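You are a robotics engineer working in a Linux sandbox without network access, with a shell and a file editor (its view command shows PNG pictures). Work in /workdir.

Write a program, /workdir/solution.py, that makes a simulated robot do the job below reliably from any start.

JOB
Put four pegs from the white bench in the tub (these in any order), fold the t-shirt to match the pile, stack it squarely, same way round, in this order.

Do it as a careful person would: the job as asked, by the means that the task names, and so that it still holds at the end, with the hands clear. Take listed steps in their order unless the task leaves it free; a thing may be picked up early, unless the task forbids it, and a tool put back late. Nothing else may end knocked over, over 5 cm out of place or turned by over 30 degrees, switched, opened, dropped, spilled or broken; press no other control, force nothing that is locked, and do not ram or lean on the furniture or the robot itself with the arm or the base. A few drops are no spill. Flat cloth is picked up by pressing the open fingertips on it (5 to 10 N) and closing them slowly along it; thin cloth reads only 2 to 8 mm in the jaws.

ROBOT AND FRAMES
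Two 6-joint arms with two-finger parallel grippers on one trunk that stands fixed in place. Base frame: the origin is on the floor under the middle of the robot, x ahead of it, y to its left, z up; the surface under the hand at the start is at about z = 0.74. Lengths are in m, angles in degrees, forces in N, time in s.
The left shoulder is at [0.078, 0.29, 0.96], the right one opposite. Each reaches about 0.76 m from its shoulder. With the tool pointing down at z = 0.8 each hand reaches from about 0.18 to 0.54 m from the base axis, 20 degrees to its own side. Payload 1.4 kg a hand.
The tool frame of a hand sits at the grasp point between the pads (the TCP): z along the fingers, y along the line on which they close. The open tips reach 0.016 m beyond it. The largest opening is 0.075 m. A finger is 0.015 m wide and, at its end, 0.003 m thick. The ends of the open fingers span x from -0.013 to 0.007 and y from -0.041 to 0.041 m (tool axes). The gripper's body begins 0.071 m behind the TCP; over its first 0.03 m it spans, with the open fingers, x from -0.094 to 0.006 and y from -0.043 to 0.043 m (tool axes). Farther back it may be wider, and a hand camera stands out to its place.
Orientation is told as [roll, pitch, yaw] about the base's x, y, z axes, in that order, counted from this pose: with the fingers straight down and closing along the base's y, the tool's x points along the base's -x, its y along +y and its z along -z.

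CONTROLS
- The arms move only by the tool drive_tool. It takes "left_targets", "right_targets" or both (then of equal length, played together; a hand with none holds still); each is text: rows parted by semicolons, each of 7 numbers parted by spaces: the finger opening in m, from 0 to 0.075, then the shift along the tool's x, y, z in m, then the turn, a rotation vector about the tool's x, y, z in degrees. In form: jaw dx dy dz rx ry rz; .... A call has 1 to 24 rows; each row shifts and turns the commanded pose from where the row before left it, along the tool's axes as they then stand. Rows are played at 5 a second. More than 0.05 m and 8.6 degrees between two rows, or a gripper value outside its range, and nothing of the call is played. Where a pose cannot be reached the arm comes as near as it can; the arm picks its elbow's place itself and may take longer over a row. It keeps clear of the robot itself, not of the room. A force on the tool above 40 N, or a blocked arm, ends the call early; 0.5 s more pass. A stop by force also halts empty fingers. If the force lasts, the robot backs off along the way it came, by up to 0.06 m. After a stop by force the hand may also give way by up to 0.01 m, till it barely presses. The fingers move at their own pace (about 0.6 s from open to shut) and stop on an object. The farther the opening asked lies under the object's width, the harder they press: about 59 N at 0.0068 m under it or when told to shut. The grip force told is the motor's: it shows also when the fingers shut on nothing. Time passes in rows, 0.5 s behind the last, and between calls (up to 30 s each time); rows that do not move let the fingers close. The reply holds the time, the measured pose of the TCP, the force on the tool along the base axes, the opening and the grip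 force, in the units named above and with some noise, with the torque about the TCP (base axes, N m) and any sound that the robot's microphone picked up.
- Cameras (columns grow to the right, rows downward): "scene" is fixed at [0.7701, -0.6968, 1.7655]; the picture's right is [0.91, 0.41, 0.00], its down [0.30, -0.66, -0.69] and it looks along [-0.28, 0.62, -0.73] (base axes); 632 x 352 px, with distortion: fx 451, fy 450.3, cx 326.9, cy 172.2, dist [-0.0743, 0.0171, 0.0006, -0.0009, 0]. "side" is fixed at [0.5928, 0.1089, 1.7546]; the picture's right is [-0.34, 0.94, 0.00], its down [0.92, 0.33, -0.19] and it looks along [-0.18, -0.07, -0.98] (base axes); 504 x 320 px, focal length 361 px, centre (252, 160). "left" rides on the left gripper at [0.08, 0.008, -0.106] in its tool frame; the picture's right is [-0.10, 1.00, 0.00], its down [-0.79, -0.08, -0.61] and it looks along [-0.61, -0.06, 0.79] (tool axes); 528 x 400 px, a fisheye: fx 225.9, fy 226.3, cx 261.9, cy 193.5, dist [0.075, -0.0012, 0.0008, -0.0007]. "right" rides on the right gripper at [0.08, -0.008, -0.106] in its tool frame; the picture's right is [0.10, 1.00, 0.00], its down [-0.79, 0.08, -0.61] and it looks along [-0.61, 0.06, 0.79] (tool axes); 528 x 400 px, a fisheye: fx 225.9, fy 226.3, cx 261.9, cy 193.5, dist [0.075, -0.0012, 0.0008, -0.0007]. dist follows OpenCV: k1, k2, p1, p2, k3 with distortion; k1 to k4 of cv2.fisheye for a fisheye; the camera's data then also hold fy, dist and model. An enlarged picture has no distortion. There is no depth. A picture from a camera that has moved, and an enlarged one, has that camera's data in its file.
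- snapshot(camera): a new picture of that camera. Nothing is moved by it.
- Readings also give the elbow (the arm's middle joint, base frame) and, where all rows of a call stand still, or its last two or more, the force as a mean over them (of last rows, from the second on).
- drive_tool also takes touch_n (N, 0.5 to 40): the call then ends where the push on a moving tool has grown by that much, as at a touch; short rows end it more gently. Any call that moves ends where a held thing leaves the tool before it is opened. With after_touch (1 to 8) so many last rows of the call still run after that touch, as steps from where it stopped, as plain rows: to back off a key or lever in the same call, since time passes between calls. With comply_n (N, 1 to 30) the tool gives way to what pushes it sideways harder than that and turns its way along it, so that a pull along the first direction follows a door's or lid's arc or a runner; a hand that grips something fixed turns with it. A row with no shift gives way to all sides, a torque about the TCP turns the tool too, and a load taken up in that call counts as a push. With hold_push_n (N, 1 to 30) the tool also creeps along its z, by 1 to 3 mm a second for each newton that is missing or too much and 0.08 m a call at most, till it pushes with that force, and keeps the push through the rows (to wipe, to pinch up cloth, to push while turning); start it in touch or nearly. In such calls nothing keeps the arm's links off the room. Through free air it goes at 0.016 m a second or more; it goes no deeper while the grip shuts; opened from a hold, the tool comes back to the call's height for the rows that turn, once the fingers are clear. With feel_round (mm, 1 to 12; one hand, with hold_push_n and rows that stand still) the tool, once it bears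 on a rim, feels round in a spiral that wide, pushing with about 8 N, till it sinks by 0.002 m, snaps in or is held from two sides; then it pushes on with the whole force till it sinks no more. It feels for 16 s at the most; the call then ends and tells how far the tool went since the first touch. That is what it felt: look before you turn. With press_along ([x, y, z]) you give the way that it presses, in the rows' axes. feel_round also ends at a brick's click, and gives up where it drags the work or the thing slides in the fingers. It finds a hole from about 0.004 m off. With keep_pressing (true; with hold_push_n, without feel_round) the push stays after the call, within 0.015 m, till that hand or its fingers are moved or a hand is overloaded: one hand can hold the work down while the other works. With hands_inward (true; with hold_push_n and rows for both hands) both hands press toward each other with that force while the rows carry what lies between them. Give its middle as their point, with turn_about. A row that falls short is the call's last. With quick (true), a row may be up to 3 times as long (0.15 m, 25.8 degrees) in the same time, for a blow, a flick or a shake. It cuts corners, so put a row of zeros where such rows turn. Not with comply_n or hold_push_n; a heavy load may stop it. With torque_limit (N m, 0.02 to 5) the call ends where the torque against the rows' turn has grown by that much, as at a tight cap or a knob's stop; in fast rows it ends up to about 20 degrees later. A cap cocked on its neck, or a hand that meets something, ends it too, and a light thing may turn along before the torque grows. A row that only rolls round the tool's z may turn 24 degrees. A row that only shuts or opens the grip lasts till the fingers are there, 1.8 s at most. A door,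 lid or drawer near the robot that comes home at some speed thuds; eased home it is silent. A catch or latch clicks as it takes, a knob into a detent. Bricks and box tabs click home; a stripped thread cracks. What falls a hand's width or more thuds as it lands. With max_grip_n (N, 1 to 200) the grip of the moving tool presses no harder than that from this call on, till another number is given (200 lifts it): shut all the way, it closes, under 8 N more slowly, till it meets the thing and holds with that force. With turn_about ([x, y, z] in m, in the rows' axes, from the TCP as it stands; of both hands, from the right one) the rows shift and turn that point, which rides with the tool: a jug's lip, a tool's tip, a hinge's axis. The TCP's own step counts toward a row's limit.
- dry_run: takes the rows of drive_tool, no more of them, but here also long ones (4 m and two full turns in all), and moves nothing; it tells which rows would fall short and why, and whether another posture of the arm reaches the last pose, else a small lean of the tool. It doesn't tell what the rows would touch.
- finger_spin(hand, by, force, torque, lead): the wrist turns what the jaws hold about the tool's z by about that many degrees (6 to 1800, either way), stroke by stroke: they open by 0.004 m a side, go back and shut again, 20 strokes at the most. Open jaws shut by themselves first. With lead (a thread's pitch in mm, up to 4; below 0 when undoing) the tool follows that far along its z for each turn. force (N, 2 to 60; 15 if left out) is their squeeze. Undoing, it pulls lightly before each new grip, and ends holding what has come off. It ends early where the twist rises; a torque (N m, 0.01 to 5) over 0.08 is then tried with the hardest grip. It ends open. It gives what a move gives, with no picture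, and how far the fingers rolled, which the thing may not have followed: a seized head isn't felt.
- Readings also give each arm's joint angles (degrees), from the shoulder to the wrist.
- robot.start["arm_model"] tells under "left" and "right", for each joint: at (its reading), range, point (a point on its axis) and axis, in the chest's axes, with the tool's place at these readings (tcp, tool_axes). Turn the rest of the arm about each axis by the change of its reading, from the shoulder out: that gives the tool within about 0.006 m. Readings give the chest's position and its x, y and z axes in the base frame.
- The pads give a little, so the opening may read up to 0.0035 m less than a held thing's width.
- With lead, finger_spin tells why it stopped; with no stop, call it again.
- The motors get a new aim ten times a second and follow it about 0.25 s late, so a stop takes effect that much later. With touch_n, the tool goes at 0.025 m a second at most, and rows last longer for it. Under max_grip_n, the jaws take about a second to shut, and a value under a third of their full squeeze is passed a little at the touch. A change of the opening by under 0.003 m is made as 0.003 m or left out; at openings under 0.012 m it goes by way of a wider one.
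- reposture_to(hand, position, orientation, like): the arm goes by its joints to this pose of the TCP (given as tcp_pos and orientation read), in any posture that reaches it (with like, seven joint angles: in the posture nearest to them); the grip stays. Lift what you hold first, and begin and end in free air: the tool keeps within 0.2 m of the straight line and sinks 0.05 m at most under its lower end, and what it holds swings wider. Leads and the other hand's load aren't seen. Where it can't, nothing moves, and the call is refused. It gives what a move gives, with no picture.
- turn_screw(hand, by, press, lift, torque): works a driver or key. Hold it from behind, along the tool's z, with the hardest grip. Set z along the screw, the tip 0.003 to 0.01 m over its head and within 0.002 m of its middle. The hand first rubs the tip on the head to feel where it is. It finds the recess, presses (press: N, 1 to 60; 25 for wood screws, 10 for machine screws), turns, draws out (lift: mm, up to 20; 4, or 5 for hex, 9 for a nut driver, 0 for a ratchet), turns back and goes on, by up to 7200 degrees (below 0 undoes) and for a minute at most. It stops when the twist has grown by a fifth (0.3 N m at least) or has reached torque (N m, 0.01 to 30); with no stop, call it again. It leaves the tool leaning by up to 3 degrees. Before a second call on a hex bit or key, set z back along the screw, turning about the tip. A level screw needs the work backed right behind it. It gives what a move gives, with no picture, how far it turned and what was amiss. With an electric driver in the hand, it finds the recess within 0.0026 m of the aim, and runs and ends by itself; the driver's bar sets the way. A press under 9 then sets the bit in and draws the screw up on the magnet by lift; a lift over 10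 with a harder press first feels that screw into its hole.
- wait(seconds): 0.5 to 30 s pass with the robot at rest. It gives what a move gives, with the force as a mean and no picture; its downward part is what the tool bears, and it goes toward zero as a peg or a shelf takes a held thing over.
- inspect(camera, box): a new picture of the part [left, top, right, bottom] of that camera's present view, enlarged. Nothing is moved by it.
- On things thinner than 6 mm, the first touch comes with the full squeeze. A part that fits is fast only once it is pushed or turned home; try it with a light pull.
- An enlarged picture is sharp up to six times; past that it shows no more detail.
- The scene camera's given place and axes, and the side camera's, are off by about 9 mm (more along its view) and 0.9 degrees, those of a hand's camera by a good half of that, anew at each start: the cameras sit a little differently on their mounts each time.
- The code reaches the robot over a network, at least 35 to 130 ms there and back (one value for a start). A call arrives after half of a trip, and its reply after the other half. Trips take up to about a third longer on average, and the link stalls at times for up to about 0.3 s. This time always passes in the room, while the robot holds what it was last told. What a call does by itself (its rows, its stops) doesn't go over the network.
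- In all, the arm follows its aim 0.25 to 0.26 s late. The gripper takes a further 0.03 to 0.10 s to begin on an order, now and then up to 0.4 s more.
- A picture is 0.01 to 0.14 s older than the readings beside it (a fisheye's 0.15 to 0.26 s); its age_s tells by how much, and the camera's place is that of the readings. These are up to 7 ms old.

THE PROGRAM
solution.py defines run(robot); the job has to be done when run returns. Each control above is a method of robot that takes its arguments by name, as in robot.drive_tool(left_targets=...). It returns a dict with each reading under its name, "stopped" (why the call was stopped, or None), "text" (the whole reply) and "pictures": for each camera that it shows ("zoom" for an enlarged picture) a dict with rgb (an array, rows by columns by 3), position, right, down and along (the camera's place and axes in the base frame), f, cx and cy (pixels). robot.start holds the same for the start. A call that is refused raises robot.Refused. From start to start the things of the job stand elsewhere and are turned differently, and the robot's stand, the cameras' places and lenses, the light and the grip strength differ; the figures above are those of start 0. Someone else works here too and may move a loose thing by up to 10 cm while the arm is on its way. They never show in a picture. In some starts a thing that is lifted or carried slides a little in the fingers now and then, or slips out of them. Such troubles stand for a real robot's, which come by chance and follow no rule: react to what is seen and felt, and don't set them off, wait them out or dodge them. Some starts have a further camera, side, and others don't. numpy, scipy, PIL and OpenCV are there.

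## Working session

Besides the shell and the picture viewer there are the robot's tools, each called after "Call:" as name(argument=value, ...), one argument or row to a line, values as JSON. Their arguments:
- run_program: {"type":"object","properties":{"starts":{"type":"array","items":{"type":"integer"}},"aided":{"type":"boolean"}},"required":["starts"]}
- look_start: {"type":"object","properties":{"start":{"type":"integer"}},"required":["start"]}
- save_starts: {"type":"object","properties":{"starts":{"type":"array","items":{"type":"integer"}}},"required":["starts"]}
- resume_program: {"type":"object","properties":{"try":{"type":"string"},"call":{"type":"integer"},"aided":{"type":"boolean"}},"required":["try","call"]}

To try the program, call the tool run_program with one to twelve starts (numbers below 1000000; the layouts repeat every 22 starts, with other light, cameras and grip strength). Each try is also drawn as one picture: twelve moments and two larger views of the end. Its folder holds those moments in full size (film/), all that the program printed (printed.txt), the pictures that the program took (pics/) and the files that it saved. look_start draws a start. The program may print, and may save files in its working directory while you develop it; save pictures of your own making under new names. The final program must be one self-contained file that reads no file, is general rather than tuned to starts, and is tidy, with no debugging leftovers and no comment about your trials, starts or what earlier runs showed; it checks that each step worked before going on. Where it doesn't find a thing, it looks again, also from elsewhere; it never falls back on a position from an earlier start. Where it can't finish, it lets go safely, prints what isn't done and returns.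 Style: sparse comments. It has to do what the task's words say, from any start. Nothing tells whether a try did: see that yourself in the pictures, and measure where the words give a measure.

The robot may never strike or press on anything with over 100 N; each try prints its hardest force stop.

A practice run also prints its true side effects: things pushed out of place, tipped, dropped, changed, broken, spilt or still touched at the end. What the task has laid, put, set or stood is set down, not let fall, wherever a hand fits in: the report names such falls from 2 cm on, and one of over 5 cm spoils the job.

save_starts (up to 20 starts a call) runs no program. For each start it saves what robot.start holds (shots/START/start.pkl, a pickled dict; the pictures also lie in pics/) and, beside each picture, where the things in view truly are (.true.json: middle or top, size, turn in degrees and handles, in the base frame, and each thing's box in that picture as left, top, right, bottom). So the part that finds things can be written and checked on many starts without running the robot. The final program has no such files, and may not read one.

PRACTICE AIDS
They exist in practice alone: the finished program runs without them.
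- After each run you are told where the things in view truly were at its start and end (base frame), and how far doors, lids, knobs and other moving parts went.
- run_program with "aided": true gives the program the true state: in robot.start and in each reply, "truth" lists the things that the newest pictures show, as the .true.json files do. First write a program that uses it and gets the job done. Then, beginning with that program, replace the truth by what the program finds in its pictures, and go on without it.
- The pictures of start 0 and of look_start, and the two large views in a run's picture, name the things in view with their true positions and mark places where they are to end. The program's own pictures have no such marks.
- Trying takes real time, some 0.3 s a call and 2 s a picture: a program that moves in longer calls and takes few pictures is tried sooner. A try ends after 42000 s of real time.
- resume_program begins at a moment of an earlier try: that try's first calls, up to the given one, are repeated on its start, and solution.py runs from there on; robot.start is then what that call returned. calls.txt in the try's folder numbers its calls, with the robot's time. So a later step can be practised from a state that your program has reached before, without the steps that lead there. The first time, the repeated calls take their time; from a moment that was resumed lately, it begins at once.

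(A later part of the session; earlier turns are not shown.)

```bash
cd /workdir; cat src/e_bench.py src/f_pegs.py
```

```text
# ---------------------------------------------------------------- what lies on the bench

PEG_HALF = np.array([0.039, 0.009])
TUB_HALF = np.array([0.065, 0.055])
TUB_RIM = BENCH + 0.05
PILE_HALF = np.array([0.118, 0.105])
PILE_TOP = BENCH + 0.041
PRINT_PLACE = -0.04


def distance_to(points, frame, half):
    return norm(np.maximum(abs(frame.local(points)) - half, 0))


class Bench:
    """Where the pegs, the tub, the pile and the shirt were seen last."""

    def __init__(self, body):
        self.body = body
        self.eyes = Eyes(body)
        self.grid = Grid((0.08, -0.86), (0.9, 0.68), 0.003)
        self.edge = Frame((0.16, 0), 0)
        self.sights, self.pegs = [], []
        self.tub = self.pile = self.pile_goal = self.shirt = None
        self.pile_top, self.pile_fit = PILE_TOP, 0.0

    def survey(self):
        """Parks the arms and looks at the whole bench with every camera."""
        self.body.park()
        self.sights = self.eyes.overview()
        self.find_things()

    def get_bearings(self):
        """The first survey, with a round of closer looks that calibrates the cameras and the arms."""
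        self.survey()
        marks = at([thing.origin for thing in self.find_pegs() + [self.tub] if thing] or [(0.5, 0)], BENCH)
        closer = []
        for sight in self.sights[-2:]:
            for joints in self.eyes.viewpoints(sight, marks, 6):
                Move(self.body).swing({sight.name: joints, OTHER[sight.name]: PARK}).pause(4).play()
                closer.append(self.eyes.look(sight.name))
        self.survey()
        self.eyes.calibrate(self.sights + closer)
        log("bias", [self.body.arm[h].bias for h in HANDS])  #DEV
        self.find_edge()
        self.find_things()

    def look_closer(self, hand, xy, yaw=None, height=0.27):
        """A picture by one hand from above a place, or from as near to it as the arm gets."""
        arm = self.body.arm[hand]
        xy = arm.base + unit(xy - arm.base) * np.clip(norm(xy - arm.base) + 0.03, 0.3, 0.62)
        plan = self.body.plan({hand: [Station(at(xy, BENCH + height), arm.bearing(xy) if yaw is None else yaw, SUPPLE)]})
        if not plan:
            raise Failure("the hand cannot get there to look")
        Move(self.body).begin(plan, 0.02).pause(3).play()
        return self.eyes.look(hand)

    def search(self):
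        """Looks over the bench from other places too."""
        self.survey()
        for hand in HANDS:
            for x, y in ((0.3, 0.05), (0.6, 0.1), (0.55, 0.36), (0.32, 0.36)):
                with contextlib.suppress(Failure):
                    self.sights.append(self.look_closer(hand, np.array([x, y if hand == "left" else -1.5 * y])))
        self.find_things()

    def near(self, y):
        """The x at which the bench begins."""
        return (self.edge.axes[0] @ self.edge.origin - self.edge.axes[0, 1] * np.asarray(y)) / self.edge.axes[0, 0]

    def find_edge(self):
        floor, white = (footprint(self.sights, colour, self.grid, [BENCH]) > 0.5 for colour in ("floor", "white"))
        points = self.grid.xy[1:-4][floor[:-5] & ~floor[1:-4] & morph(white, cv2.MORPH_OPEN, 5)[5:]]
        points = points[(points[:, 1] > -0.65) & (points[:, 1] < 0.4) & (points[:, 0] < 0.6)]
        best = 50
        for yaw in np.arange(-60, 60.1, 1):
            depth = np.sort(points @ way(yaw))
            support = np.searchsorted(depth, depth + 0.01) - np.arange(len(depth))
            if len(depth) and support.max() > best:
                best, self.edge = support.max(), Frame(way(yaw) * (depth[support.argmax()] + 0.007), yaw)
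        log("edge", self.edge.origin, self.edge.yaw, best)  #DEV

    def find_things(self):
        grid, room = self.grid, self.body.room
        self.find_pile()
        self.shirt = self.find_shirt(self.sights)
        self.tub = self.tub and self.find_tub(Grid(self.tub.origin - 0.12, self.tub.origin + 0.12, 0.003)) or self.find_tub(grid)
        for name in ("tub", "pile", "shirt"):
            room.boxes.pop(name, None)
        if self.tub:
            room.boxes["tub"] = self.tub, TUB_HALF, BENCH, TUB_RIM
            room.wall = max(room.wall, self.tub.origin[1] + 0.075)
        if self.pile:
            room.boxes["pile"] = self.pile, PILE_HALF, BENCH, self.pile_top
        log("seen", [(n, f.origin, round(f.yaw)) for n, f in [("tub", self.tub), ("pile", self.pile)] if f], self.pile_fit)  #DEV

    def find_shirt(self, sights):
        cloth = morph(footprint(sights, "garment", self.grid, [BENCH + 0.009]) > 0.55, cv2.MORPH_OPEN, 1)
        loose = cloth & ~self.grid.within(self.pile, PILE_HALF + 0.025) if self.pile else cloth
        return next(map(filled, self.grid.blobs(loose, 0.008)), None)

    def find_pegs(self):
        grid = self.grid
        red = morph(footprint(self.sights, "peg", grid, [BENCH + 0.009]) > 0.4, cv2.MORPH_CLOSE, 1)
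        red &= self.edge.local(grid.xy)[..., 0] > -0.03
        if self.tub:
            red &= ~grid.within(self.tub, TUB_HALF - 0.004)
        self.pegs = [self.peg_in(blob) for blob in grid.blobs(red, 0.0005)]
        self.body.room.wall = max([self.body.room.wall] + [peg.origin[1] + 0.075 for peg in self.pegs])
        log("pegs", [(f.origin, round(f.yaw)) for f in self.pegs])  #DEV
        return self.pegs

    def peg_in(self, blob):
        box, (length, width) = box_of(self.grid.xy[blob])
        if length < 0.1 and width < 0.033:
            return box
        return matches(self.grid.outline(blob), outline_of(corners_of(PEG_HALF)), 3)[0].frame

    def find_tub(self, grid):
        yellow = footprint(self.sights, "tub", grid, [TUB_RIM - 0.025, TUB_RIM]) > 0.55
        for blob in grid.blobs(morph(yellow & (self.edge.local(grid.xy)[..., 0] > -0.03), cv2.MORPH_CLOSE, 3), 0.005):
            box, size = box_of(grid.xy[blob])
            if abs(size - 2 * TUB_HALF).max() < 0.025 and blob.sum() == blob[1:-1, 1:-1].sum():
                return box
        return None

    def fit_pile(self, guess):
        """Moves the pattern of a folded shirt (cloth, print, bare bench around) to where the pictures suit it best."""
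        grid = Grid(guess.origin - 0.25, guess.origin + 0.25, 0.005)
        cloth = 2 * footprint(self.sights, "cloth", grid, [self.pile_top - 0.012], 0.5) - 1
        points = Grid((-0.15, -0.135), (0.151, 0.136), 0.015).xy.reshape(-1, 2)
        beyond, printed = (abs(points) - PILE_HALF).max(1), (abs(points - [PRINT_PLACE, 0]) < [0.058, 0.07]).all(1)
        pattern = np.where(printed, -0.5, np.clip(-beyond / 0.008, -1, 1))
        nudges, frame = np.array(list(itertools.product((0, -1, 1), repeat=3))), guess
        for size in (0.02, 0.014, 0.01, 0.007, 0.004, 0.002):
            frames = [Frame(frame.origin + size * nudge[:2], frame.yaw + 400 * size * nudge[2]) for nudge in nudges]
            blurred = cv2.GaussianBlur(cloth, (0, 0), 1 + 100 * size)
            frame = frames[np.argmax(grid.sample(blurred, [f.world(points) for f in frames]) @ pattern)]
        return grid.sample(cloth, frame.world(points)) @ pattern / abs(pattern).sum(), frame

    def find_pile(self):
        """Follows the pile from where it was, or finds it by its print; its frame points from the fold to the collar."""
        fits = [self.fit_pile(guess) for guess in (self.pile, self.pile_goal) if guess]
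        self.pile_goal = None
        if all(fit < 0.7 for fit, _ in fits):
            prints = []
            for mark in (mark for sight in self.sights for mark in sight.marks(["print"])):
                if all(norm(mark.frame.origin - other.origin) > 0.05 for other in prints):
                    prints.append(mark.frame)
            guesses = [Frame(f.origin - PRINT_PLACE * way(f.yaw + side), f.yaw + side) for f in prints for side in (90, -90)]
            fits += [self.fit_pile(guess) for guess in guesses
                     if not self.pile or abs(wrap(guess.yaw - self.pile.yaw)) < 60]
        self.pile_fit, frame = max(fits, key=lambda fit: fit[0], default=(0, None))
        if self.pile_fit > 0.5:
            self.pile = frame

    def is_free(self, points):
        """Whether fingertips can come down on the bench at all of these places."""
        gaps = [distance_to(points, thing, half) - 0.03 for thing, half in ((self.tub, TUB_HALF), (self.pile, PILE_HALF)) if thing]
        return np.min([self.edge.local(points)[:, 0], *gaps]) > 0

    def free_spot(self, wish, radius, pegs, weights=(1, 1)):
        """The clear place within the left arm's easy reach that is nearest to the wish."""
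        spots = Grid((0.3, -0.05), (0.56, 0.381), 0.01).xy.reshape(-1, 2)
        gaps = [self.edge.local(spots)[:, 0]] + [distance_to(spots, peg, PEG_HALF) for peg in pegs]
        if self.shirt is not None:
            gaps.append(cKDTree(self.grid.xy[self.shirt][::7]).query(spots)[0])
        if "tub" in self.body.room.boxes:
            gaps.append(distance_to(spots, self.tub, TUB_HALF))
        return spots[np.argmin(norm((spots - wish) * weights) + 50 * np.maximum(radius - np.min(gaps, 0), 0))]

    def tub_has_moved(self, hand):
        """Whether the hand's camera shows bare bench where the tub was seen."""
        grid = Grid(self.tub.origin - 0.1, self.tub.origin + 0.1, 0.004)
        white, clear, tub = self.eyes.look(hand).map(("white", "clear", "tub"), grid, TUB_RIM - 0.015)
        log("tub moved?", (white * clear * (1 - tub))[grid.within(self.tub, TUB_HALF - 0.008)].mean())  #DEV
        return (white * clear * (1 - tub))[grid.within(self.tub, TUB_HALF - 0.008)].mean() > 0.12
# ---------------------------------------------------------------- pegs and tub

TUB_SIDING = np.array([0.48, 0.38])


def cheapest(plans):
    return min(filter(None, plans), key=lambda plan: plan.cost, default=None)


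def priced(plan, extra, limit=np.inf):
    return plan._replace(cost=plan.cost + extra) if plan and plan.cost < limit else None


class Pegs:
    """Puts pegs in the tub, and shifts the tub when it is too far off or in the way."""

    def __init__(self, bench):
        self.bench, self.body = bench, bench.body
        self.stored = self.turns = 0
        self.tub_home = self.tub_yaw = None
        self.doubted = False

    def mind_heap(self):
        if self.bench.shirt is not None:
            box, size = box_of(self.bench.grid.xy[self.bench.shirt])
            self.body.room.boxes["shirt"] = box, np.maximum(size / 2 - 0.035, 0.01), BENCH, BENCH + 0.065

    def transfer(self, hand, peg, spot=None):
        """The best plan for picking a peg up and setting it down level, in the tub or else on a spot of the bench."""
        out, plans = self.body.arm[hand].bearing, []
        if spot is None:
            (place, height), grips, limit = self.next_berth(), [0], 4
        else:
            place, height = Frame(spot, peg.yaw + out(spot) - out(peg.origin)), BENCH + 0.006
            grips, limit = [0, -0.015, 0.015, -0.027, 0.027], 25
        for grip, flip in itertools.product(grips, (0, 180)):
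            here, there = peg.world([grip, 0]), Frame(place.origin, place.yaw + flip).world([grip, 0])
            twist = wrap(place.yaw + flip - peg.yaw - out(there) + out(here))
            yaw = peg.yaw + out(there) - out(here) + twist
            path = [Station(at(here, BENCH + 0.1), peg.yaw), Station(at(here, BENCH + 0.03), peg.yaw, LOOSE, STIFF),
                    Station(at(here, BENCH + 0.004), peg.yaw, (0.14, 0.02, 0.17), RIGID),
                    Station(at(there, BENCH + 0.14), yaw, LOOSE, (0, 0.2, 0.2)),
                    Station(at(there, BENCH + 0.07), yaw, LOOSE, RIGID), Station(at(there, height), yaw, SUPPLE, RIGID)]
            if abs(twist) < 125:
                plans.append(priced(self.body.plan({hand: path}, 0.045), 200 * abs(grip), limit))
        return cheapest(plans)

    def next_berth(self):
        """Three pegs go side by side on the tub's floor, and further ones across them."""
        tub = self.bench.tub
        if self.stored < 3:
            return Frame(tub.world([(-0.023, 0.023, 0)[self.stored], 0]), tub.yaw + 90), BENCH + 0.014
        return Frame(tub.origin, tub.yaw), BENCH + 0.028

    def relay(self):
        """A spot for a peg that cannot go into the tub at one go."""
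        return self.bench.free_spot((0.45, 0.12), 0.085, self.bench.pegs)

    def store_one(self):
        bench, arms = self.bench, self.body.arm
        self.mind_heap()
        if norm(bench.tub.origin - arms["left"].base) > 0.545:
            return self.set_tub_aside()
        self.turns += 1
        peg = bench.pegs[self.turns % len(bench.pegs)]
        hands = sorted(HANDS, key=lambda h: abs(norm(peg.origin - arms[h].base) - 0.35))
        for spot, hand in itertools.product((None, self.relay()), hands):
            if self.transfer(hand, peg, spot):
                return self.move_peg(hand, peg, spot)
        return self.draw_nearer(hands[0], peg)

    def move_peg(self, hand, peg, spot):
        body, plan = self.body, self.transfer(hand, peg, spot)
        Move(body).begin(plan, 0.045).pause(3).play(max_grip_n=200)
        seen = [m.frame for m in self.bench.eyes.look(hand).marks(["peg"])]
        seen = [f for f in seen if norm(f.origin - peg.origin) < 0.12 and norm(f.origin - self.bench.tub.origin) > 0.06
                and all(norm(f.origin - other.origin) > 0.02 for other in self.bench.pegs if other is not peg)]
        log("peg", hand, peg.origin, plan.cost, [f.origin - peg.origin for f in seen])  #DEV
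        if seen:
            peg = min(seen, key=lambda f: norm(f.origin - peg.origin))
            spot = spot if self.transfer(hand, peg, spot) else self.relay()
            plan = self.transfer(hand, peg, spot)
            if not plan:
                return self.draw_nearer(hand, peg)
        Move(body).begin(plan).take(plan, 1, speed=0.17).take(plan, 2, speed=0.05).pause(2).grip([hand], 0, 4).play()
        log("gripped", body.tip(hand), body.width(hand), body.force(hand))  #DEV
        if not 0.008 < body.width(hand) < 0.03:
            raise Failure("the fingers missed the peg")
        Move(body).take(plan, 0).begin(plan, station=3).pause(2).play()
        if spot is None and self.bench.tub_has_moved(hand):
            self.bench.survey()
            if not (self.bench.tub and self.transfer(hand, peg)):
                spot = peg.origin
            plan = self.transfer(hand, peg, spot) or plan
            Move(body).begin(plan, station=3).play()
        Move(body).take(plan, 4, speed=0.2).take(plan, 5, speed=0.06).play()
        log("lowered", body.tip(hand), body.width(hand), body.force(hand))  #DEV
        if body.width(hand) < 0.006:
            raise Failure("the peg slipped out")
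        Move(body).grip([hand], body.width(hand) + 0.012).pause(2).take(plan, 4, speed=0.12).take(plan, 3).play()
        self.stored += spot is None

    def draw_nearer(self, hand, peg):
        """Hooks the shut fingertips behind a peg that is too far off to grip, and draws it in."""
        out = self.body.arm[hand].bearing(peg.origin)
        along, across = peg.axes * np.sign(peg.axes @ way(out))[:, None]
        pull = -unit(across + 1.5 * way(out))
        for back, beyond in ((0.004, 0.028), (0.014, 0.024), (0.024, 0.022), (0.03, 0.016)):
            spot = peg.origin - back * along + beyond * across
            steps = ((0, 0.07), (0, 0.03), (0, 0.001), (0.085, 0.001), (0.075, 0.08))
            plan = cheapest(priced(self.body.plan({hand: [Station(at(spot + far * pull, BENCH + up), out + spin, SUPPLE, STIFF)
                                                          for far, up in steps]}, 0.004), 0, 45) for spin in (-25, 0, 25))
            if plan:
                log("hook", peg.origin, back, plan.cost, plan.poses[hand][2][1][2])  #DEV
                return Move(self.body).begin(plan, 0.004).take(plan, 1, speed=0.12).take(plan, 2, speed=0.04).pause(1) \
                    .take(plan, 3, speed=0.05).pause(1).take(plan, 4).play()
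        raise Failure("a peg is out of reach")

    def tub_in_the_way(self):
        return self.bench.tub.world(corners_of(TUB_HALF - 0.008))[:, 1].min() < 0.315

    def set_tub_aside(self):
        self.body.room.boxes.pop("tub", None)
        spot = self.bench.free_spot(TUB_SIDING, 0.12 if self.bench.pegs else 0.085, self.bench.pegs, (1, 3))
        halfway = self.bench.free_spot((0.5, 0.2), 0.12, self.bench.pegs)
        self.move_tub([Frame(spot, yaw) for yaw in (0, 180)], [Frame(spot, yaw) for yaw in (90, 270)],
                      [Frame(halfway, yaw) for yaw in range(0, 360, 90)])

    def tub_is_home(self):
        tub, home = self.bench.tub, self.tub_home
        return not home or tub and norm(tub.origin - home.origin) < 0.034 and abs(wrap(tub.yaw - home.yaw, 90)) < 20

    def return_tub(self):
        home = self.tub_home
        inward = unit(self.body.arm["left"].base - home.origin)
        self.move_tub([home], [Frame(home.origin + 0.015 * inward, home.yaw + spin) for spin in (0, -10, 10)],
                      [Frame(home.origin + 0.15 * inward, home.yaw)])

    def tub_routes(self, tub, goals):
        """Plans, each with its goal, for carrying the tub by one of its walls."""
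        lift = 0.03 if self.bench.pegs else 0.013
        for goal, side, along in itertools.product(goals, range(4), (0, -0.022, 0.022)):
            wall = Frame((0, 0), 90 * side).world([TUB_HALF[side % 2] - 0.003, along])
            spin, yaw = wrap(goal.yaw - tub.yaw), tub.yaw + 90 * side + 90
            path = []
            for share, up in ((0, 0.09), (0, 0.036), (0, 0), (0, lift), (0.5, lift), (1, lift), (1, -0.002), (1, 0.08)):
                frame = Frame(tub.origin + share * (goal.origin - tub.origin), tub.yaw + share * spin)
                path.append(Station(at(frame.world(wall), TUB_RIM - 0.021 + up), yaw + share * spin,
                                    LOOSE if up else (0.4, 0.04, 0.6), RIGID if 1 < len(path) < 7 else STIFF))
            plan = abs(spin) < 100 and priced(self.body.plan({"left": path}, 0.04), 150 * abs(along) + abs(spin) / 30, 40)
            if plan:
                yield plan, goal

    def move_tub(self, *choices):
        """Carries the tub to a goal of the first choice that the arm can serve."""
        body, tub, hand = self.body, self.bench.tub, "left"
        if self.tub_home:
            tub = Frame(tub.origin, self.tub_yaw + wrap(tub.yaw - self.tub_yaw, 90))
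        body.room.boxes.pop("tub", None)
        routes = next(filter(None, (list(self.tub_routes(tub, goals)) for goals in choices)), None)
        body.room.boxes["tub"] = tub, TUB_HALF, BENCH, TUB_RIM
        if not routes:
            raise Failure("the tub cannot be reached")
        plan, goal = min(routes, key=lambda route: route[0].cost)
        log("tub plan", plan.cost, goal.origin, goal.yaw, plan.poses[hand][2][1][:, 2])  #DEV
        Move(body).begin(plan, 0.04).pause(2).play()
        self.doubted = not self.doubted and self.bench.tub_has_moved(hand)
        if self.doubted:
            raise Failure("the tub has moved")
        Move(body).take(plan, 1, speed=0.15).take(plan, 2, speed=0.05).pause(1).grip([hand], 0, 4).pause(2).play(max_grip_n=30)
        log("tub gripped", body.tip(hand), body.width(hand), body.force(hand))  #DEV
        if body.width(hand) < 0.001:
            raise Failure("the fingers missed the tub's wall")
        self.tub_home, self.tub_yaw = self.tub_home or tub, tub.yaw + wrap(goal.yaw - tub.yaw) / 2
        Move(body).take(plan, 3, speed=0.06).take(plan, 4, 5, speed=0.13).pause(1).take(plan, 6, speed=0.04).pause(1).play()
        self.tub_yaw = goal.yaw
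        Move(body).grip([hand], 0.025).pause(2).take(plan, 7, speed=0.12).play(max_grip_n=200)
```

```bash
cd /workdir; cat src/g_shape.py src/h_hold.py src/i_shirt.py
```

```text
# ---------------------------------------------------------------- the shirt's shape

# Places on the flat shirt: toward the hem and to the side, from its middle.
SLEEVE = np.array([-0.114, 0.269])
HEM = np.array([0.23, 0.177])
SIDE = np.array([HEM, (-0.033, 0.175), (-0.022, 0.211), SLEEVE, (-0.189, 0.151), (-0.23, 0.055), (-0.21, 0.015)])
FOLDED_SIDE = np.array([(HEM[0], PILE_HALF[1]), (-0.208, PILE_HALF[1]), *SIDE[-2:]])
MIRROR = np.array([1, -1])
FLAT = outline_of(np.vstack([SIDE, SIDE[::-1] * MIRROR]))
ONE_SIDE_IN = outline_of(np.vstack([FOLDED_SIDE, SIDE[::-1] * MIRROR]))
# Means and spreads: the bends at hem corner, armpit, sleeve tip and neck, two bows and four distances.
SIDE_TRAITS = np.array([[80, -65, 80, 38, 0.005, 0.015, 0.46, 0.12, 0.237, 0.237],
                        [10, 22, 8, 16, 0.009, 0.008, 0.04, 0.02, 0.013, 0.014]])
INSET = 0.024
CREASE_ENDS = np.array([0.23, -0.203])

Pinch = namedtuple("Pinch", "point outward")
Box = namedtuple("Box", "frame half excess fill")
# Which way round the outline it runs, the hem from its corner on, and the shoulder from the neck to the sleeve's tip.
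Side = namedtuple("Side", "sense hem shoulder")


def bow(line):
    """How far a line strays from straight."""
    return abs(Frame(line[0], heading(line[-1] - line[0])).local(line)[:, 1]).max()


def point_on(line, distance):
    return np.array([np.interp(distance, 0.01 * np.arange(len(line)), column) for column in line.T])


class Shape:
    """The cloth as seen from above."""

    def __init__(self, grid, mask):
        self.cells, self.area = grid.xy[mask], mask.sum() * grid.step ** 2
        self.outline = grid.outline(mask)
        self.points = self.outline.points
        bend = ndimage.gaussian_filter1d(self.bend(3), 0.7, mode="wrap")
        self.corners = np.flatnonzero((bend == ndimage.maximum_filter1d(bend, 7, mode="wrap")) & (bend > 24))

    def bend(self, reach):
        """How sharply the outline turns at each point, over so many centimetres either way."""
        points = self.points
        return wrap(heading(np.roll(points, -reach, 0) - points) - heading(points - np.roll(points, reach, 0)))

    def pinch(self, corner, inset):
        outward = heading(corner - self.cells[norm(self.cells - corner) < 0.06].mean(0))
        return Pinch(corner - inset * way(outward), outward)

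    def edge_on(self, frame):
        """Where the cloth ends, straight ahead of a frame."""
        along, across = frame.local(self.cells).T
        return frame.world([along[abs(across) < 0.006].max(initial=0), 0])

    def corner_near(self, place):
        corners = self.points[self.corners]
        return corners[np.argmin(norm(corners - place))]

    def edges(self):
        """Pairs of corners, each with how promising it is: far apart, sharp, and with the cloth to one side."""
        bend = self.bend(5)
        for i, j in itertools.combinations(self.corners, 2):
            pair = self.points[[i, j]]
            split = (Frame(pair[0], heading(pair[1] - pair[0])).local(self.cells[::9])[:, 1] > 0).mean()
            crossing = min(split, 1 - split) * np.clip((self.area - 0.04) / 0.03, 0, 1)
            yield min(norm(pair[0] - pair[1]), 0.38) + np.minimum(bend[[i, j]], 95).sum() / 500 - 0.6 * crossing, pair

    def sides(self):
        """Wherever the outline runs from a hem corner by a side seam, a sleeve and a shoulder to the neck."""
        bends, count = np.array([self.bend(3), self.bend(6)]), len(self.points)
        for corner, sense in itertools.product(self.corners if count > 110 else (), (-1, 1)):
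            order = (corner + sense * np.arange(count)) % count
            run, (sharp, wide) = self.points[order], bends[:, order]
            armpit = 17 + wide[17:32].argmin()
            tip = armpit + 6 + wide[armpit + 6:armpit + 19].argmax()
            steps = tip + np.arange(19, 28)
            neck = steps[np.argmax(sharp[steps] - sharp[steps + 4] / 2 - 4 * abs(steps - tip - 24))]
            traits = [*wide[[0, armpit, tip]], sharp[neck], bow(run[1:armpit - 3]), bow(run[tip:neck]),
                      *norm(run[[0, armpit, tip, armpit]] - run[[neck, tip, neck, neck]])]
            if norm((traits - SIDE_TRAITS[0]) / SIDE_TRAITS[1]) < 3.7:
                yield Side(sense, np.roll(run[::-1], 1, 0)[:40], run[neck:tip - 1:-1])

    def hems(self):
        """Straight edges as long as the hem, with straight sides leaving square from both ends."""
        bend, count = self.bend(9), len(self.points)
        for i, j in itertools.permutations(self.corners, 2):
            run = self.points[(i + np.arange(-11, (j - i) % count + 12)) % count]
            flaws = [(norm(run[11] - run[-12]) - 0.345) / 0.04, bow(run[11:-11]) / 0.025, *(bend[[i, j]] - 87) / 22,
                     bow(run[:11]) / 0.015, bow(run[-11:]) / 0.015]
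            if np.abs(flaws).max() < 1:
                yield self.points[[i, j]]

    def shoulders_away(self):
        """Whether the cloth is as long as the shirt, and as broad at its far end as the shoulders."""
        x, y = self.cells.T
        return self.area > 0.105 and np.ptp(x) > 0.35 and np.ptp(y[abs(x.max() - 0.06 - x) < 0.006]) > 0.205


def squared(shape, yaw):
    """The rectangle that the cloth's four sides mostly keep to, headed about this way."""
    best = None
    for trial in yaw + np.arange(-40, 40.1, 1):
        local = Frame((0, 0), trial).local(shape.points)
        sides = np.round((heading(shape.outline.normals) - trial) / 90).astype(int) % 4
        depth = (local * way(90 * sides)).sum(1)
        lines = np.array([np.median(np.r_[depth[sides == k], (local @ way(90 * k)).max()]) for k in range(4)])
        misfit = np.minimum(abs(depth - lines[sides]), 0.02).mean()
        if best is None or misfit < best[0]:
            best = misfit, Frame(Frame((0, 0), trial).world((lines[:2] - lines[2:]) / 2), trial), (lines[:2] + lines[2:]) / 2
    _, frame, half = best
    inside = (abs(frame.local(shape.cells)) < half).all(1).mean()
    return Box(frame, half, (abs(frame.local(shape.points)) - half).max(), shape.area * inside / (4 * half.prod()))
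# ---------------------------------------------------------------- holding cloth

ARM_LENGTH = 0.732
PINCH_JAW = 0.042
PINCH_DEPTH = 0.002
PINCH_PRESS = 5.0
ONE_LAYER = 0.001
TWO_LAYERS = 0.002


class Miss(Failure):
    """A step failed before it had changed anything."""


def swivel(places):
    """How far the line between two hands is turned from straight across."""
    return wrap(heading(places[0] - places[1]) - 90) if len(places) > 1 else 0.0


def abreast(xy, z, span, turned=0.0):
    """Places for the two hands on either side of a point."""
    return at(np.asarray(xy) + np.outer([0.5, -0.5], span * way(90 + turned)), np.asarray(z, float))


def outstretched(body, y, z):
    """The farthest places ahead at which the two hands can hold cloth."""
    bases, (offset, height) = np.array([body.arm[h].base for h in HANDS]), body.arm["left"].shoulder
    radius = offset + np.sqrt(ARM_LENGTH ** 2 - (z - height) ** 2)
    return at(np.c_[bases[:, 0] + np.sqrt(radius ** 2 - (y - bases[:, 1]) ** 2), y], z)


def arc(first, last, height, count=6):
    """A course over a bow of this height."""
    angles = np.linspace(0, np.pi, count + 1)[1:]
    return [first + (last - first) * (1 - np.cos(a)) / 2 + np.outer(height, UP) * np.sin(a) for a in angles]


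def leaving(course, wipe=0.0):
    """Adds the way off the cloth; a level stroke first wipes the pinched edge flat."""
    step = at(wipe, 0.004) if np.any(wipe) else UP * 0.05
    return [*course, course[-1] + step, course[-1] + step + UP * 0.08]


class Hold:
    """A pinch on the cloth by one hand or both. Each step of a course has a place for each hand's fingertips."""

    def __init__(self, body, pinches, course, hands=HANDS, turns=0.0, firm=LEVEL, guide=LOOSE, floor=BENCH, jaw=PINCH_JAW):
        points, outward = (np.array(column, float) for column in zip(*pinches))
        self.body, self.hands, self.jaw, self.twist, self.plan = body, hands, jaw, outward - 90 - swivel(points), None
        ahead = [(places, turned, guide, SUPPLE) for places, turned in zip(course, np.broadcast_to(turns, len(course)))]
        for first, flips in ((-1, (0, 180)), (0, (0,))):
            closing = way(self.twist + 90 + swivel(points))
            spots = points + closing * jaw / 2 * np.clip(1.5 * (closing * way(outward)).sum(1, keepdims=True), -1, 1)
            steps = [(at(spots, floor + 0.11), 0, LOOSE, SUPPLE), (at(spots, floor + 0.026), 0, LOOSE, STIFF),
                     (at(spots, floor - PINCH_DEPTH), 0, firm, RIGID), (at(points, floor - PINCH_DEPTH), 0, LOOSE, RIGID)]
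            plan = self.through(steps + ahead[first:], jaw, flips)
            if not plan:
                return
            self.twist = np.array([yaw_of(plan.poses[h][2]) for h in hands]) - swivel(points)
        self.approach, self.plan = (Plan(plan.cost, {h: plan.poses[h][part] for h in hands}) for part in np.s_[:4, 4:])

    def through(self, steps, jaw, flips=(0,)):
        return self.body.plan({h: [Station(places[i], self.twist[i] + swivel(places) + turned, firm, tie)
                                   for places, turned, firm, tie in steps] for i, h in enumerate(self.hands)}, jaw, flips)

    def onward(self, course):
        """A plan for a further course, from where the hands are."""
        plan = self.through([(places, 0, LOOSE, SUPPLE) for places in course], 0.03)
        if not plan:
            raise Failure("the hands cannot carry the cloth there")
        return plan

    def tips(self):
        return np.array([self.body.tip(h) for h in self.hands])

    def gripping(self, least=ONE_LAYER):
        return (np.array([self.body.width(h) for h in self.hands]) > least).all()

    def pinch(self, least=ONE_LAYER):
        """Presses the inner finger on the cloth, and sweeps the edge up against it with the outer one."""
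        body, plan = self.body, self.approach
        move = Move(body).begin(plan, self.jaw).take(plan, 1, speed=0.25).take(plan, 2, speed=0.07)
        done = move.pause(1).press(self.hands, V.get("press", PINCH_PRESS) + body.urge, 2).take(plan, 3, speed=0.028, jaw=0).attempt()
        log("pinched", self.tips().tolist(), [body.width(h) for h in self.hands], [body.force(h)[2] for h in self.hands])  #DEV
        held("pinch")  #DEV
        if not self.gripping():
            body.urge = min(body.urge + 1.5, 4.5)
        if not (done and self.gripping(least)):
            raise Miss("the fingers did not get hold of the cloth")

    def lift(self):
        return Move(self.body).press(self.hands, 0)

    def release(self, move, plan):
        """Ends a movement by opening the fingers and leaving by the last two stations of its plan."""
        move.pause(1).grip(self.hands, 0.028, 2).pause(1).take(plan, -2, speed=0.14).take(plan, -1, speed=0.3).park().play()


def easiest(holds):
    holds = [hold for hold in holds if hold.plan]
    log("easiest", [hold.plan.cost for hold in holds])  #DEV
    if not holds:
        raise Failure("the hands cannot reach the cloth there")
    return min(holds, key=lambda hold: hold.plan.cost)
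# ---------------------------------------------------------------- spreading and folding

HANG = np.array([0.47, 1.23])
WIDEST = 0.54
WIPE = 0.03
FOLDING_LANE = 0.03
HEM_SWIVEL = -8.0
# Where a side fold is held: so far along the hem from its corner, and along the shoulder from the neck.
CREASE_GRIPS = np.array([0.057, 0.068])


class Shirt:
    """Takes the shirt from loose, through one side and both sides folded in, to a packet."""

    def __init__(self, bench):
        self.bench, self.body = bench, bench.body
        self.stage, self.held = "loose", None
        self.grips, self.prints = CREASE_GRIPS, [0]
        self.misses = self.creases = 0
        self.dice = np.random.default_rng(0)

    def work(self):
        """One step, chosen by how the shirt lies after the last one."""
        shape, stage = Shape(self.bench.grid, self.bench.shirt), self.stage
        self.stage = "loose"
        self.prints.append(self.print_area())
        try:
            if stage == "one side" and (found := self.one_side_in(shape)):
                self.fold_far_side(shape, *found)
            elif stage == "strip" and (found := self.strip(shape)):
                self.fold_in_half(shape, found)
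            else:
                self.spread(shape)
            self.misses = 0
        except Miss:
            self.misses = (self.misses + 1) % 5
            self.stage = stage if self.misses < 3 else "loose"
            self.prints.pop()
            raise

    def lane(self):
        """The y on which the shirt is laid out, between the pile and the tub."""
        return np.clip(self.bench.pile.world(corners_of(PILE_HALF))[:, 1].max() + 0.3, 0, 0.05)

    def print_area(self):
        grid = Grid((0.2, -0.4), (0.85, 0.4), 0.005)
        white, ochre = (footprint(self.bench.sights, colour, grid, [BENCH + 0.008]) for colour in ("white", "ochre"))
        inner = self.bench.grid.sample(morph(self.bench.shirt, cv2.MORPH_ERODE, 5), grid.xy) > 0.5
        return ((white + ochre > 0.5) & inner).sum() * grid.step ** 2

    def just_held(self, pair):
        return self.held is not None and norm(pair[:, None] - self.held).min(1).max() < 0.075

    def inset(self):
        """How far inside the edge the cloth is pinched; deeper after each miss."""
        return INSET + 0.008 * min(self.misses, 2)

    def choices(self, shape):
        """Kinds of hold with the pinches for the left and the right hand, the most telling first."""
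        inset, hems = self.inset(), list(shape.hems())
        for side in shape.sides():
            if side.sense < 0 and not self.just_held(side.hem[:1]) and self.creases < 6 and self.misses < 3:
                pair = [point_on(line, grip) for line, grip in zip(side[1:], self.grips)]
                yield "crease", [Pinch(a - inset * unit(a - b), heading(a - b)) for a, b in (pair, pair[::-1])]
            ends = np.array([side.hem[0], shape.corner_near(point_on(side.hem, 2 * HEM[1]))])
            hems += [ends] * bool(0.25 < norm(ends[0] - ends[1]) < 0.38)
        pairs = [pair for pair in hems if not self.just_held(pair) and self.misses < 3]
        if not pairs and self.held is not None and 0.26 < norm(self.held[0] - self.held[1]) < 0.38 and shape.shoulders_away():
            corner, reachable = shape.corner_near(self.held[1]), norm(shape.points - self.body.arm["right"].base) < 0.675
            shoulder = min(shape.points[reachable], key=lambda point: norm(Frame(corner, HEM_SWIVEL).local(point) - [0.44, 0.07]))
            yield "side", [shape.pinch(corner, inset), shape.pinch(shoulder, inset)]
        doubt = 0.03 * (1 + self.misses)
        edges = sorted(shape.edges(), key=lambda edge: 0.25 * self.just_held(edge[1]) - self.dice.normal(edge[0], doubt))
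        for kind, pair in [("hem", pair) for pair in pairs] + [("any", pair) for _, pair in edges[:12]]:
            for order in sorted((1, -1), key=lambda order: abs(swivel(pair[::order]))):
                yield kind, [shape.pinch(corner, inset) for corner in pair[::order]]

    def spread(self, shape):
        """Takes the shirt at two places, lets it hang from them and lays it out.

        Held on the line of a side fold, that side hangs down double and lands folded over the shirt."""
        for kind, pinches in self.choices(shape):
            points, outward = (np.array(column) for column in zip(*pinches))
            if abs(swivel(points)) > 125 or not self.bench.is_free(np.vstack([points, points + INSET * way(outward)])):
                continue
            span = min(norm(points[0] - points[1]) + 0.004, WIDEST)
            place = np.array([HANG[0], FOLDING_LANE if kind == "crease" else self.lane()])
            height, taut = (1.17, max(span, 0.415)) if kind == "crease" else (HANG[1], span)
            course = [at(points, BENCH + 0.1), abreast((points.mean(0) + place) / 2, 1.02, span, swivel(points) / 2),
                      abreast(place, height, taut)]
            hold = Hold(self.body, pinches, course, jaw=PINCH_JAW + self.inset() - INSET)
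            log("choice", kind, points.tolist(), hold.plan and hold.plan.cost)  #DEV
            if hold.plan:
                draw(points, kind, self.bench)  #DEV
                hold.pinch([TWO_LAYERS if kind == "crease" and self.misses < 2 else ONE_LAYER, ONE_LAYER])
                self.held, self.creases = None, (self.creases + 1) * (kind == "crease")
                hold.lift().take(hold.plan, 0, speed=0.25).take(hold.plan, 1, 2, speed=0.4).play()
                span = self.stretch(hold, place, height, taut)
                held("hang")  #DEV
                self.lay_out(hold, span, place[1], kind == "crease")
                self.stage = "one side" if kind == "crease" else "loose"
                return
        self.fetch(shape)

    def fetch(self, shape):
        """Brings a shirt that both hands cannot reach at once to the middle of the bench."""
        for hand in sorted(HANDS, key=lambda h: norm(shape.cells.mean(0) - self.body.arm[h].base)):
            goal = np.array([0.45, -0.1 * SIGN[hand]])
            for point in sorted(shape.points[::5], key=lambda point: norm(point - goal) + self.dice.normal(0, 0.02)):
                pinch = shape.pinch(point, self.inset())
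                course = leaving([at([pinch.point], BENCH + 0.2), at([goal], BENCH + 0.15), at([goal], BENCH + 0.03)])
                if self.bench.is_free([point]) and (hold := Hold(self.body, [pinch], course, [hand], jaw=0.06)).plan:
                    draw([pinch.point, goal], "fetch", self.bench)  #DEV
                    hold.pinch()
                    self.held = None
                    return hold.release(hold.lift().take(hold.plan, 0, -3, speed=0.3), hold.plan)
        raise Failure("the shirt is out of reach")

    def stretch(self, hold, place, height, span):
        """Parts the hands until they lag behind, which shows that the cloth is taut; tells that span."""
        while True:
            reached = norm(np.subtract(*hold.tips()))
            log("stretch", span, reached)  #DEV
            if span - reached > 0.016 or span >= WIDEST or not hold.gripping():
                return reached - V.get("ease", 0.3) * max(span - reached, 0)
            span += np.interp(span - reached, [0.004, 0.012], [0.06, 0.03])
            Move(self.body).take(hold.onward([abreast(place, height, span)]), 0).play()

    def lay_out(self, hold, span, lane, creased):
        """Lets the shirt hang still at arm's length, and lays it down while drawing back."""
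        height, slope, turned = 1.15, (0.25, 0.18), 0
        if span < 0.42 and not creased:
            height, slope, turned = (1.22, (0.11, 0.035), HEM_SWIVEL) if span < 0.36 else (1.26, (0.09, 0.04), 0)
        farthest = outstretched(self.body, abreast([0, lane], 0, span, turned)[:, 1], height)
        frame = Frame((0, lane), turned)
        frame = Frame((frame.local(farthest)[:, 0].min() / frame.axes[0, 0], lane), turned)
        end = max(self.bench.near(lane + np.array([-0.23, 0.23])).max() + 0.04, V.get("near", 0.325) if creased else 0.305) - span / 2 * frame.axes[0, 1]
        end = (end - frame.origin[0]) / frame.axes[0, 0]
        course = [abreast(frame.world([x, 0]), z, span, turned)
                  for x, z in ((0, height), (-slope[0], height - slope[1]), (end + 0.06, BENCH + 0.07), (end, BENCH + 0.02))]
        plan = hold.onward(leaving(course, V.get("wipe", WIPE) * creased * unit(course[-1] - course[-1][::-1])[:, :2]))
        self.held = course[-1][:, :2]
        move = Move(self.body).take(plan, 0, speed=0.45).pause(V.get("pause", 3))
        hold.release(move.take(plan, 1, 2, speed=V.get("speed", 0.4)).take(plan, 3, speed=0.2), plan)

    def one_side_in(self, shape):
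        """The shirt's frame and the line of its near crease, if it lies face down with one side neatly in."""
        match = matches(shape.outline, ONE_SIDE_IN, 4)[0]
        local, (along, across) = match.frame.local(shape.points), ONE_SIDE_IN.points.T
        edge = local[(local[:, 1] > 0.05) & (abs(local[:, 0] - 0.01) < 0.19)]
        parts = (along < -0.18) & (abs(across) < 0.11), along > 0.22, (along > 0) & (across < -0.16)
        log("one side", match.score, match.frame.origin, match.frame.yaw, [match.found[part].mean() for part in parts], self.prints[-2:])  #DEV
        if abs(match.frame.yaw - 90) > 30 or len(edge) < 20 or min(match.found[part].mean() for part in parts) < 0.6 - 0.25 * V.get("lax", 0):
            return None
        line = np.polyfit(*edge.T, 1)
        off = np.polyval(line, CREASE_ENDS) - PILE_HALF[1]
        self.grips = np.clip(self.grips + np.clip(off, -0.015, 0.015) * [0.4, -0.4], CREASE_GRIPS - 0.015, CREASE_GRIPS + 0.015)
        log("crease", off, abs(np.polyval(line, edge[:, 0]) - edge[:, 1]).max())  #DEV
        face_down = self.prints[-1] < min(0.0006, self.prints[-2] / 2)
        return (match.frame, line) if face_down and abs(off).max() < 0.02 + 0.015 * V.get("lax", 0) else None

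    def fold_far_side(self, shape, frame, line):
        pinches = [shape.pinch(shape.corner_near(frame.world(place * MIRROR)), self.inset()) for place in (HEM, SLEEVE)]
        grips = frame.local([pinch.point for pinch in pinches])
        crease = (np.polyval(line, grips[:, 0]) - 3 * PILE_HALF[1]) / 2
        ends = np.c_[grips[:, 0], 2 * crease - grips[:, 1] - V.get("allow", [0.01, 0.04])]
        first, last = at(frame.world(grips), BENCH + 0.005), at(frame.world(ends), BENCH + np.array([0.022, 0.028]))
        draw(frame.world(ONE_SIDE_IN.points))  #DEV
        self.fold(pinches, arc(first, last, 0.35 * norm(last - first)), jaw=PINCH_JAW + self.inset() - INSET)
        self.stage = "strip"

    def fold(self, pinches, course, **manner):
        draw([pinch.point for pinch in pinches], "fold", self.bench)  #DEV
        course = np.array(leaving(course, V.get("wipe", WIPE) * unit((course[-1] - course[0])[:, :2])))
        hold = easiest(Hold(self.body, pinches[::order], course[:, ::order], **manner)
                       for order in (1, -1) if abs(swivel(course[0, ::order])) < 125)
        hold.pinch()
        hold.release(hold.lift().take(hold.plan, 0, -3, speed=0.24), hold.plan)

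    def strip(self, shape):
        box = squared(shape, 90)
        log("strip", box.frame.origin, box.frame.yaw, box.half, box.excess, box.fill)  #DEV
        return box if (abs(box.half - [0.222, PILE_HALF[1]]) < [0.03, 0.028]).all() and box.excess < 0.04 else None

    def fold_in_half(self, shape, strip):
        """Lays the shoulders over onto the hem."""
        frame, inset = strip.frame, self.inset() + V.get("deeper", 0.008)
        along, across = frame.local(shape.cells).T
        sides = np.percentile(across[abs(along + strip.half[0] - 0.05) < 0.015], [99, 1]) + [-0.02, 0.02]
        points = np.array([shape.edge_on(Frame(frame.world([0, side]), frame.yaw + 180)) for side in sides]) + inset * frame.axes[0]
        ends = np.c_[V.get("half", 0.03) - frame.local(points)[:, 0], 1.06 * sides - 0.06 * sides.mean()]
        draw(frame.world(corners_of(strip.half)))  #DEV
        self.fold([Pinch(point, frame.yaw + 180 + splay) for point, splay in zip(points, V.get("splay", 0) * np.array([-1, 1]))],
                  arc(at(points, BENCH + 0.005), at(frame.world(ends), BENCH + 0.032), [0.125, 0.125]),
                  firm=SQUARE, jaw=PINCH_JAW + inset - INSET)
        self.stage = "packet"

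    def packet(self):
        """The folded shirt's rectangle, if it is as neat and as large as those of the pile."""
        box = squared(Shape(self.bench.grid, self.bench.shirt), 90)
        log("packet", box.frame.origin, box.frame.yaw, box.half, box.excess, box.fill)  #DEV
        return box if abs(box.half - PILE_HALF).max() < 0.02 and box.excess < 0.025 else None
```

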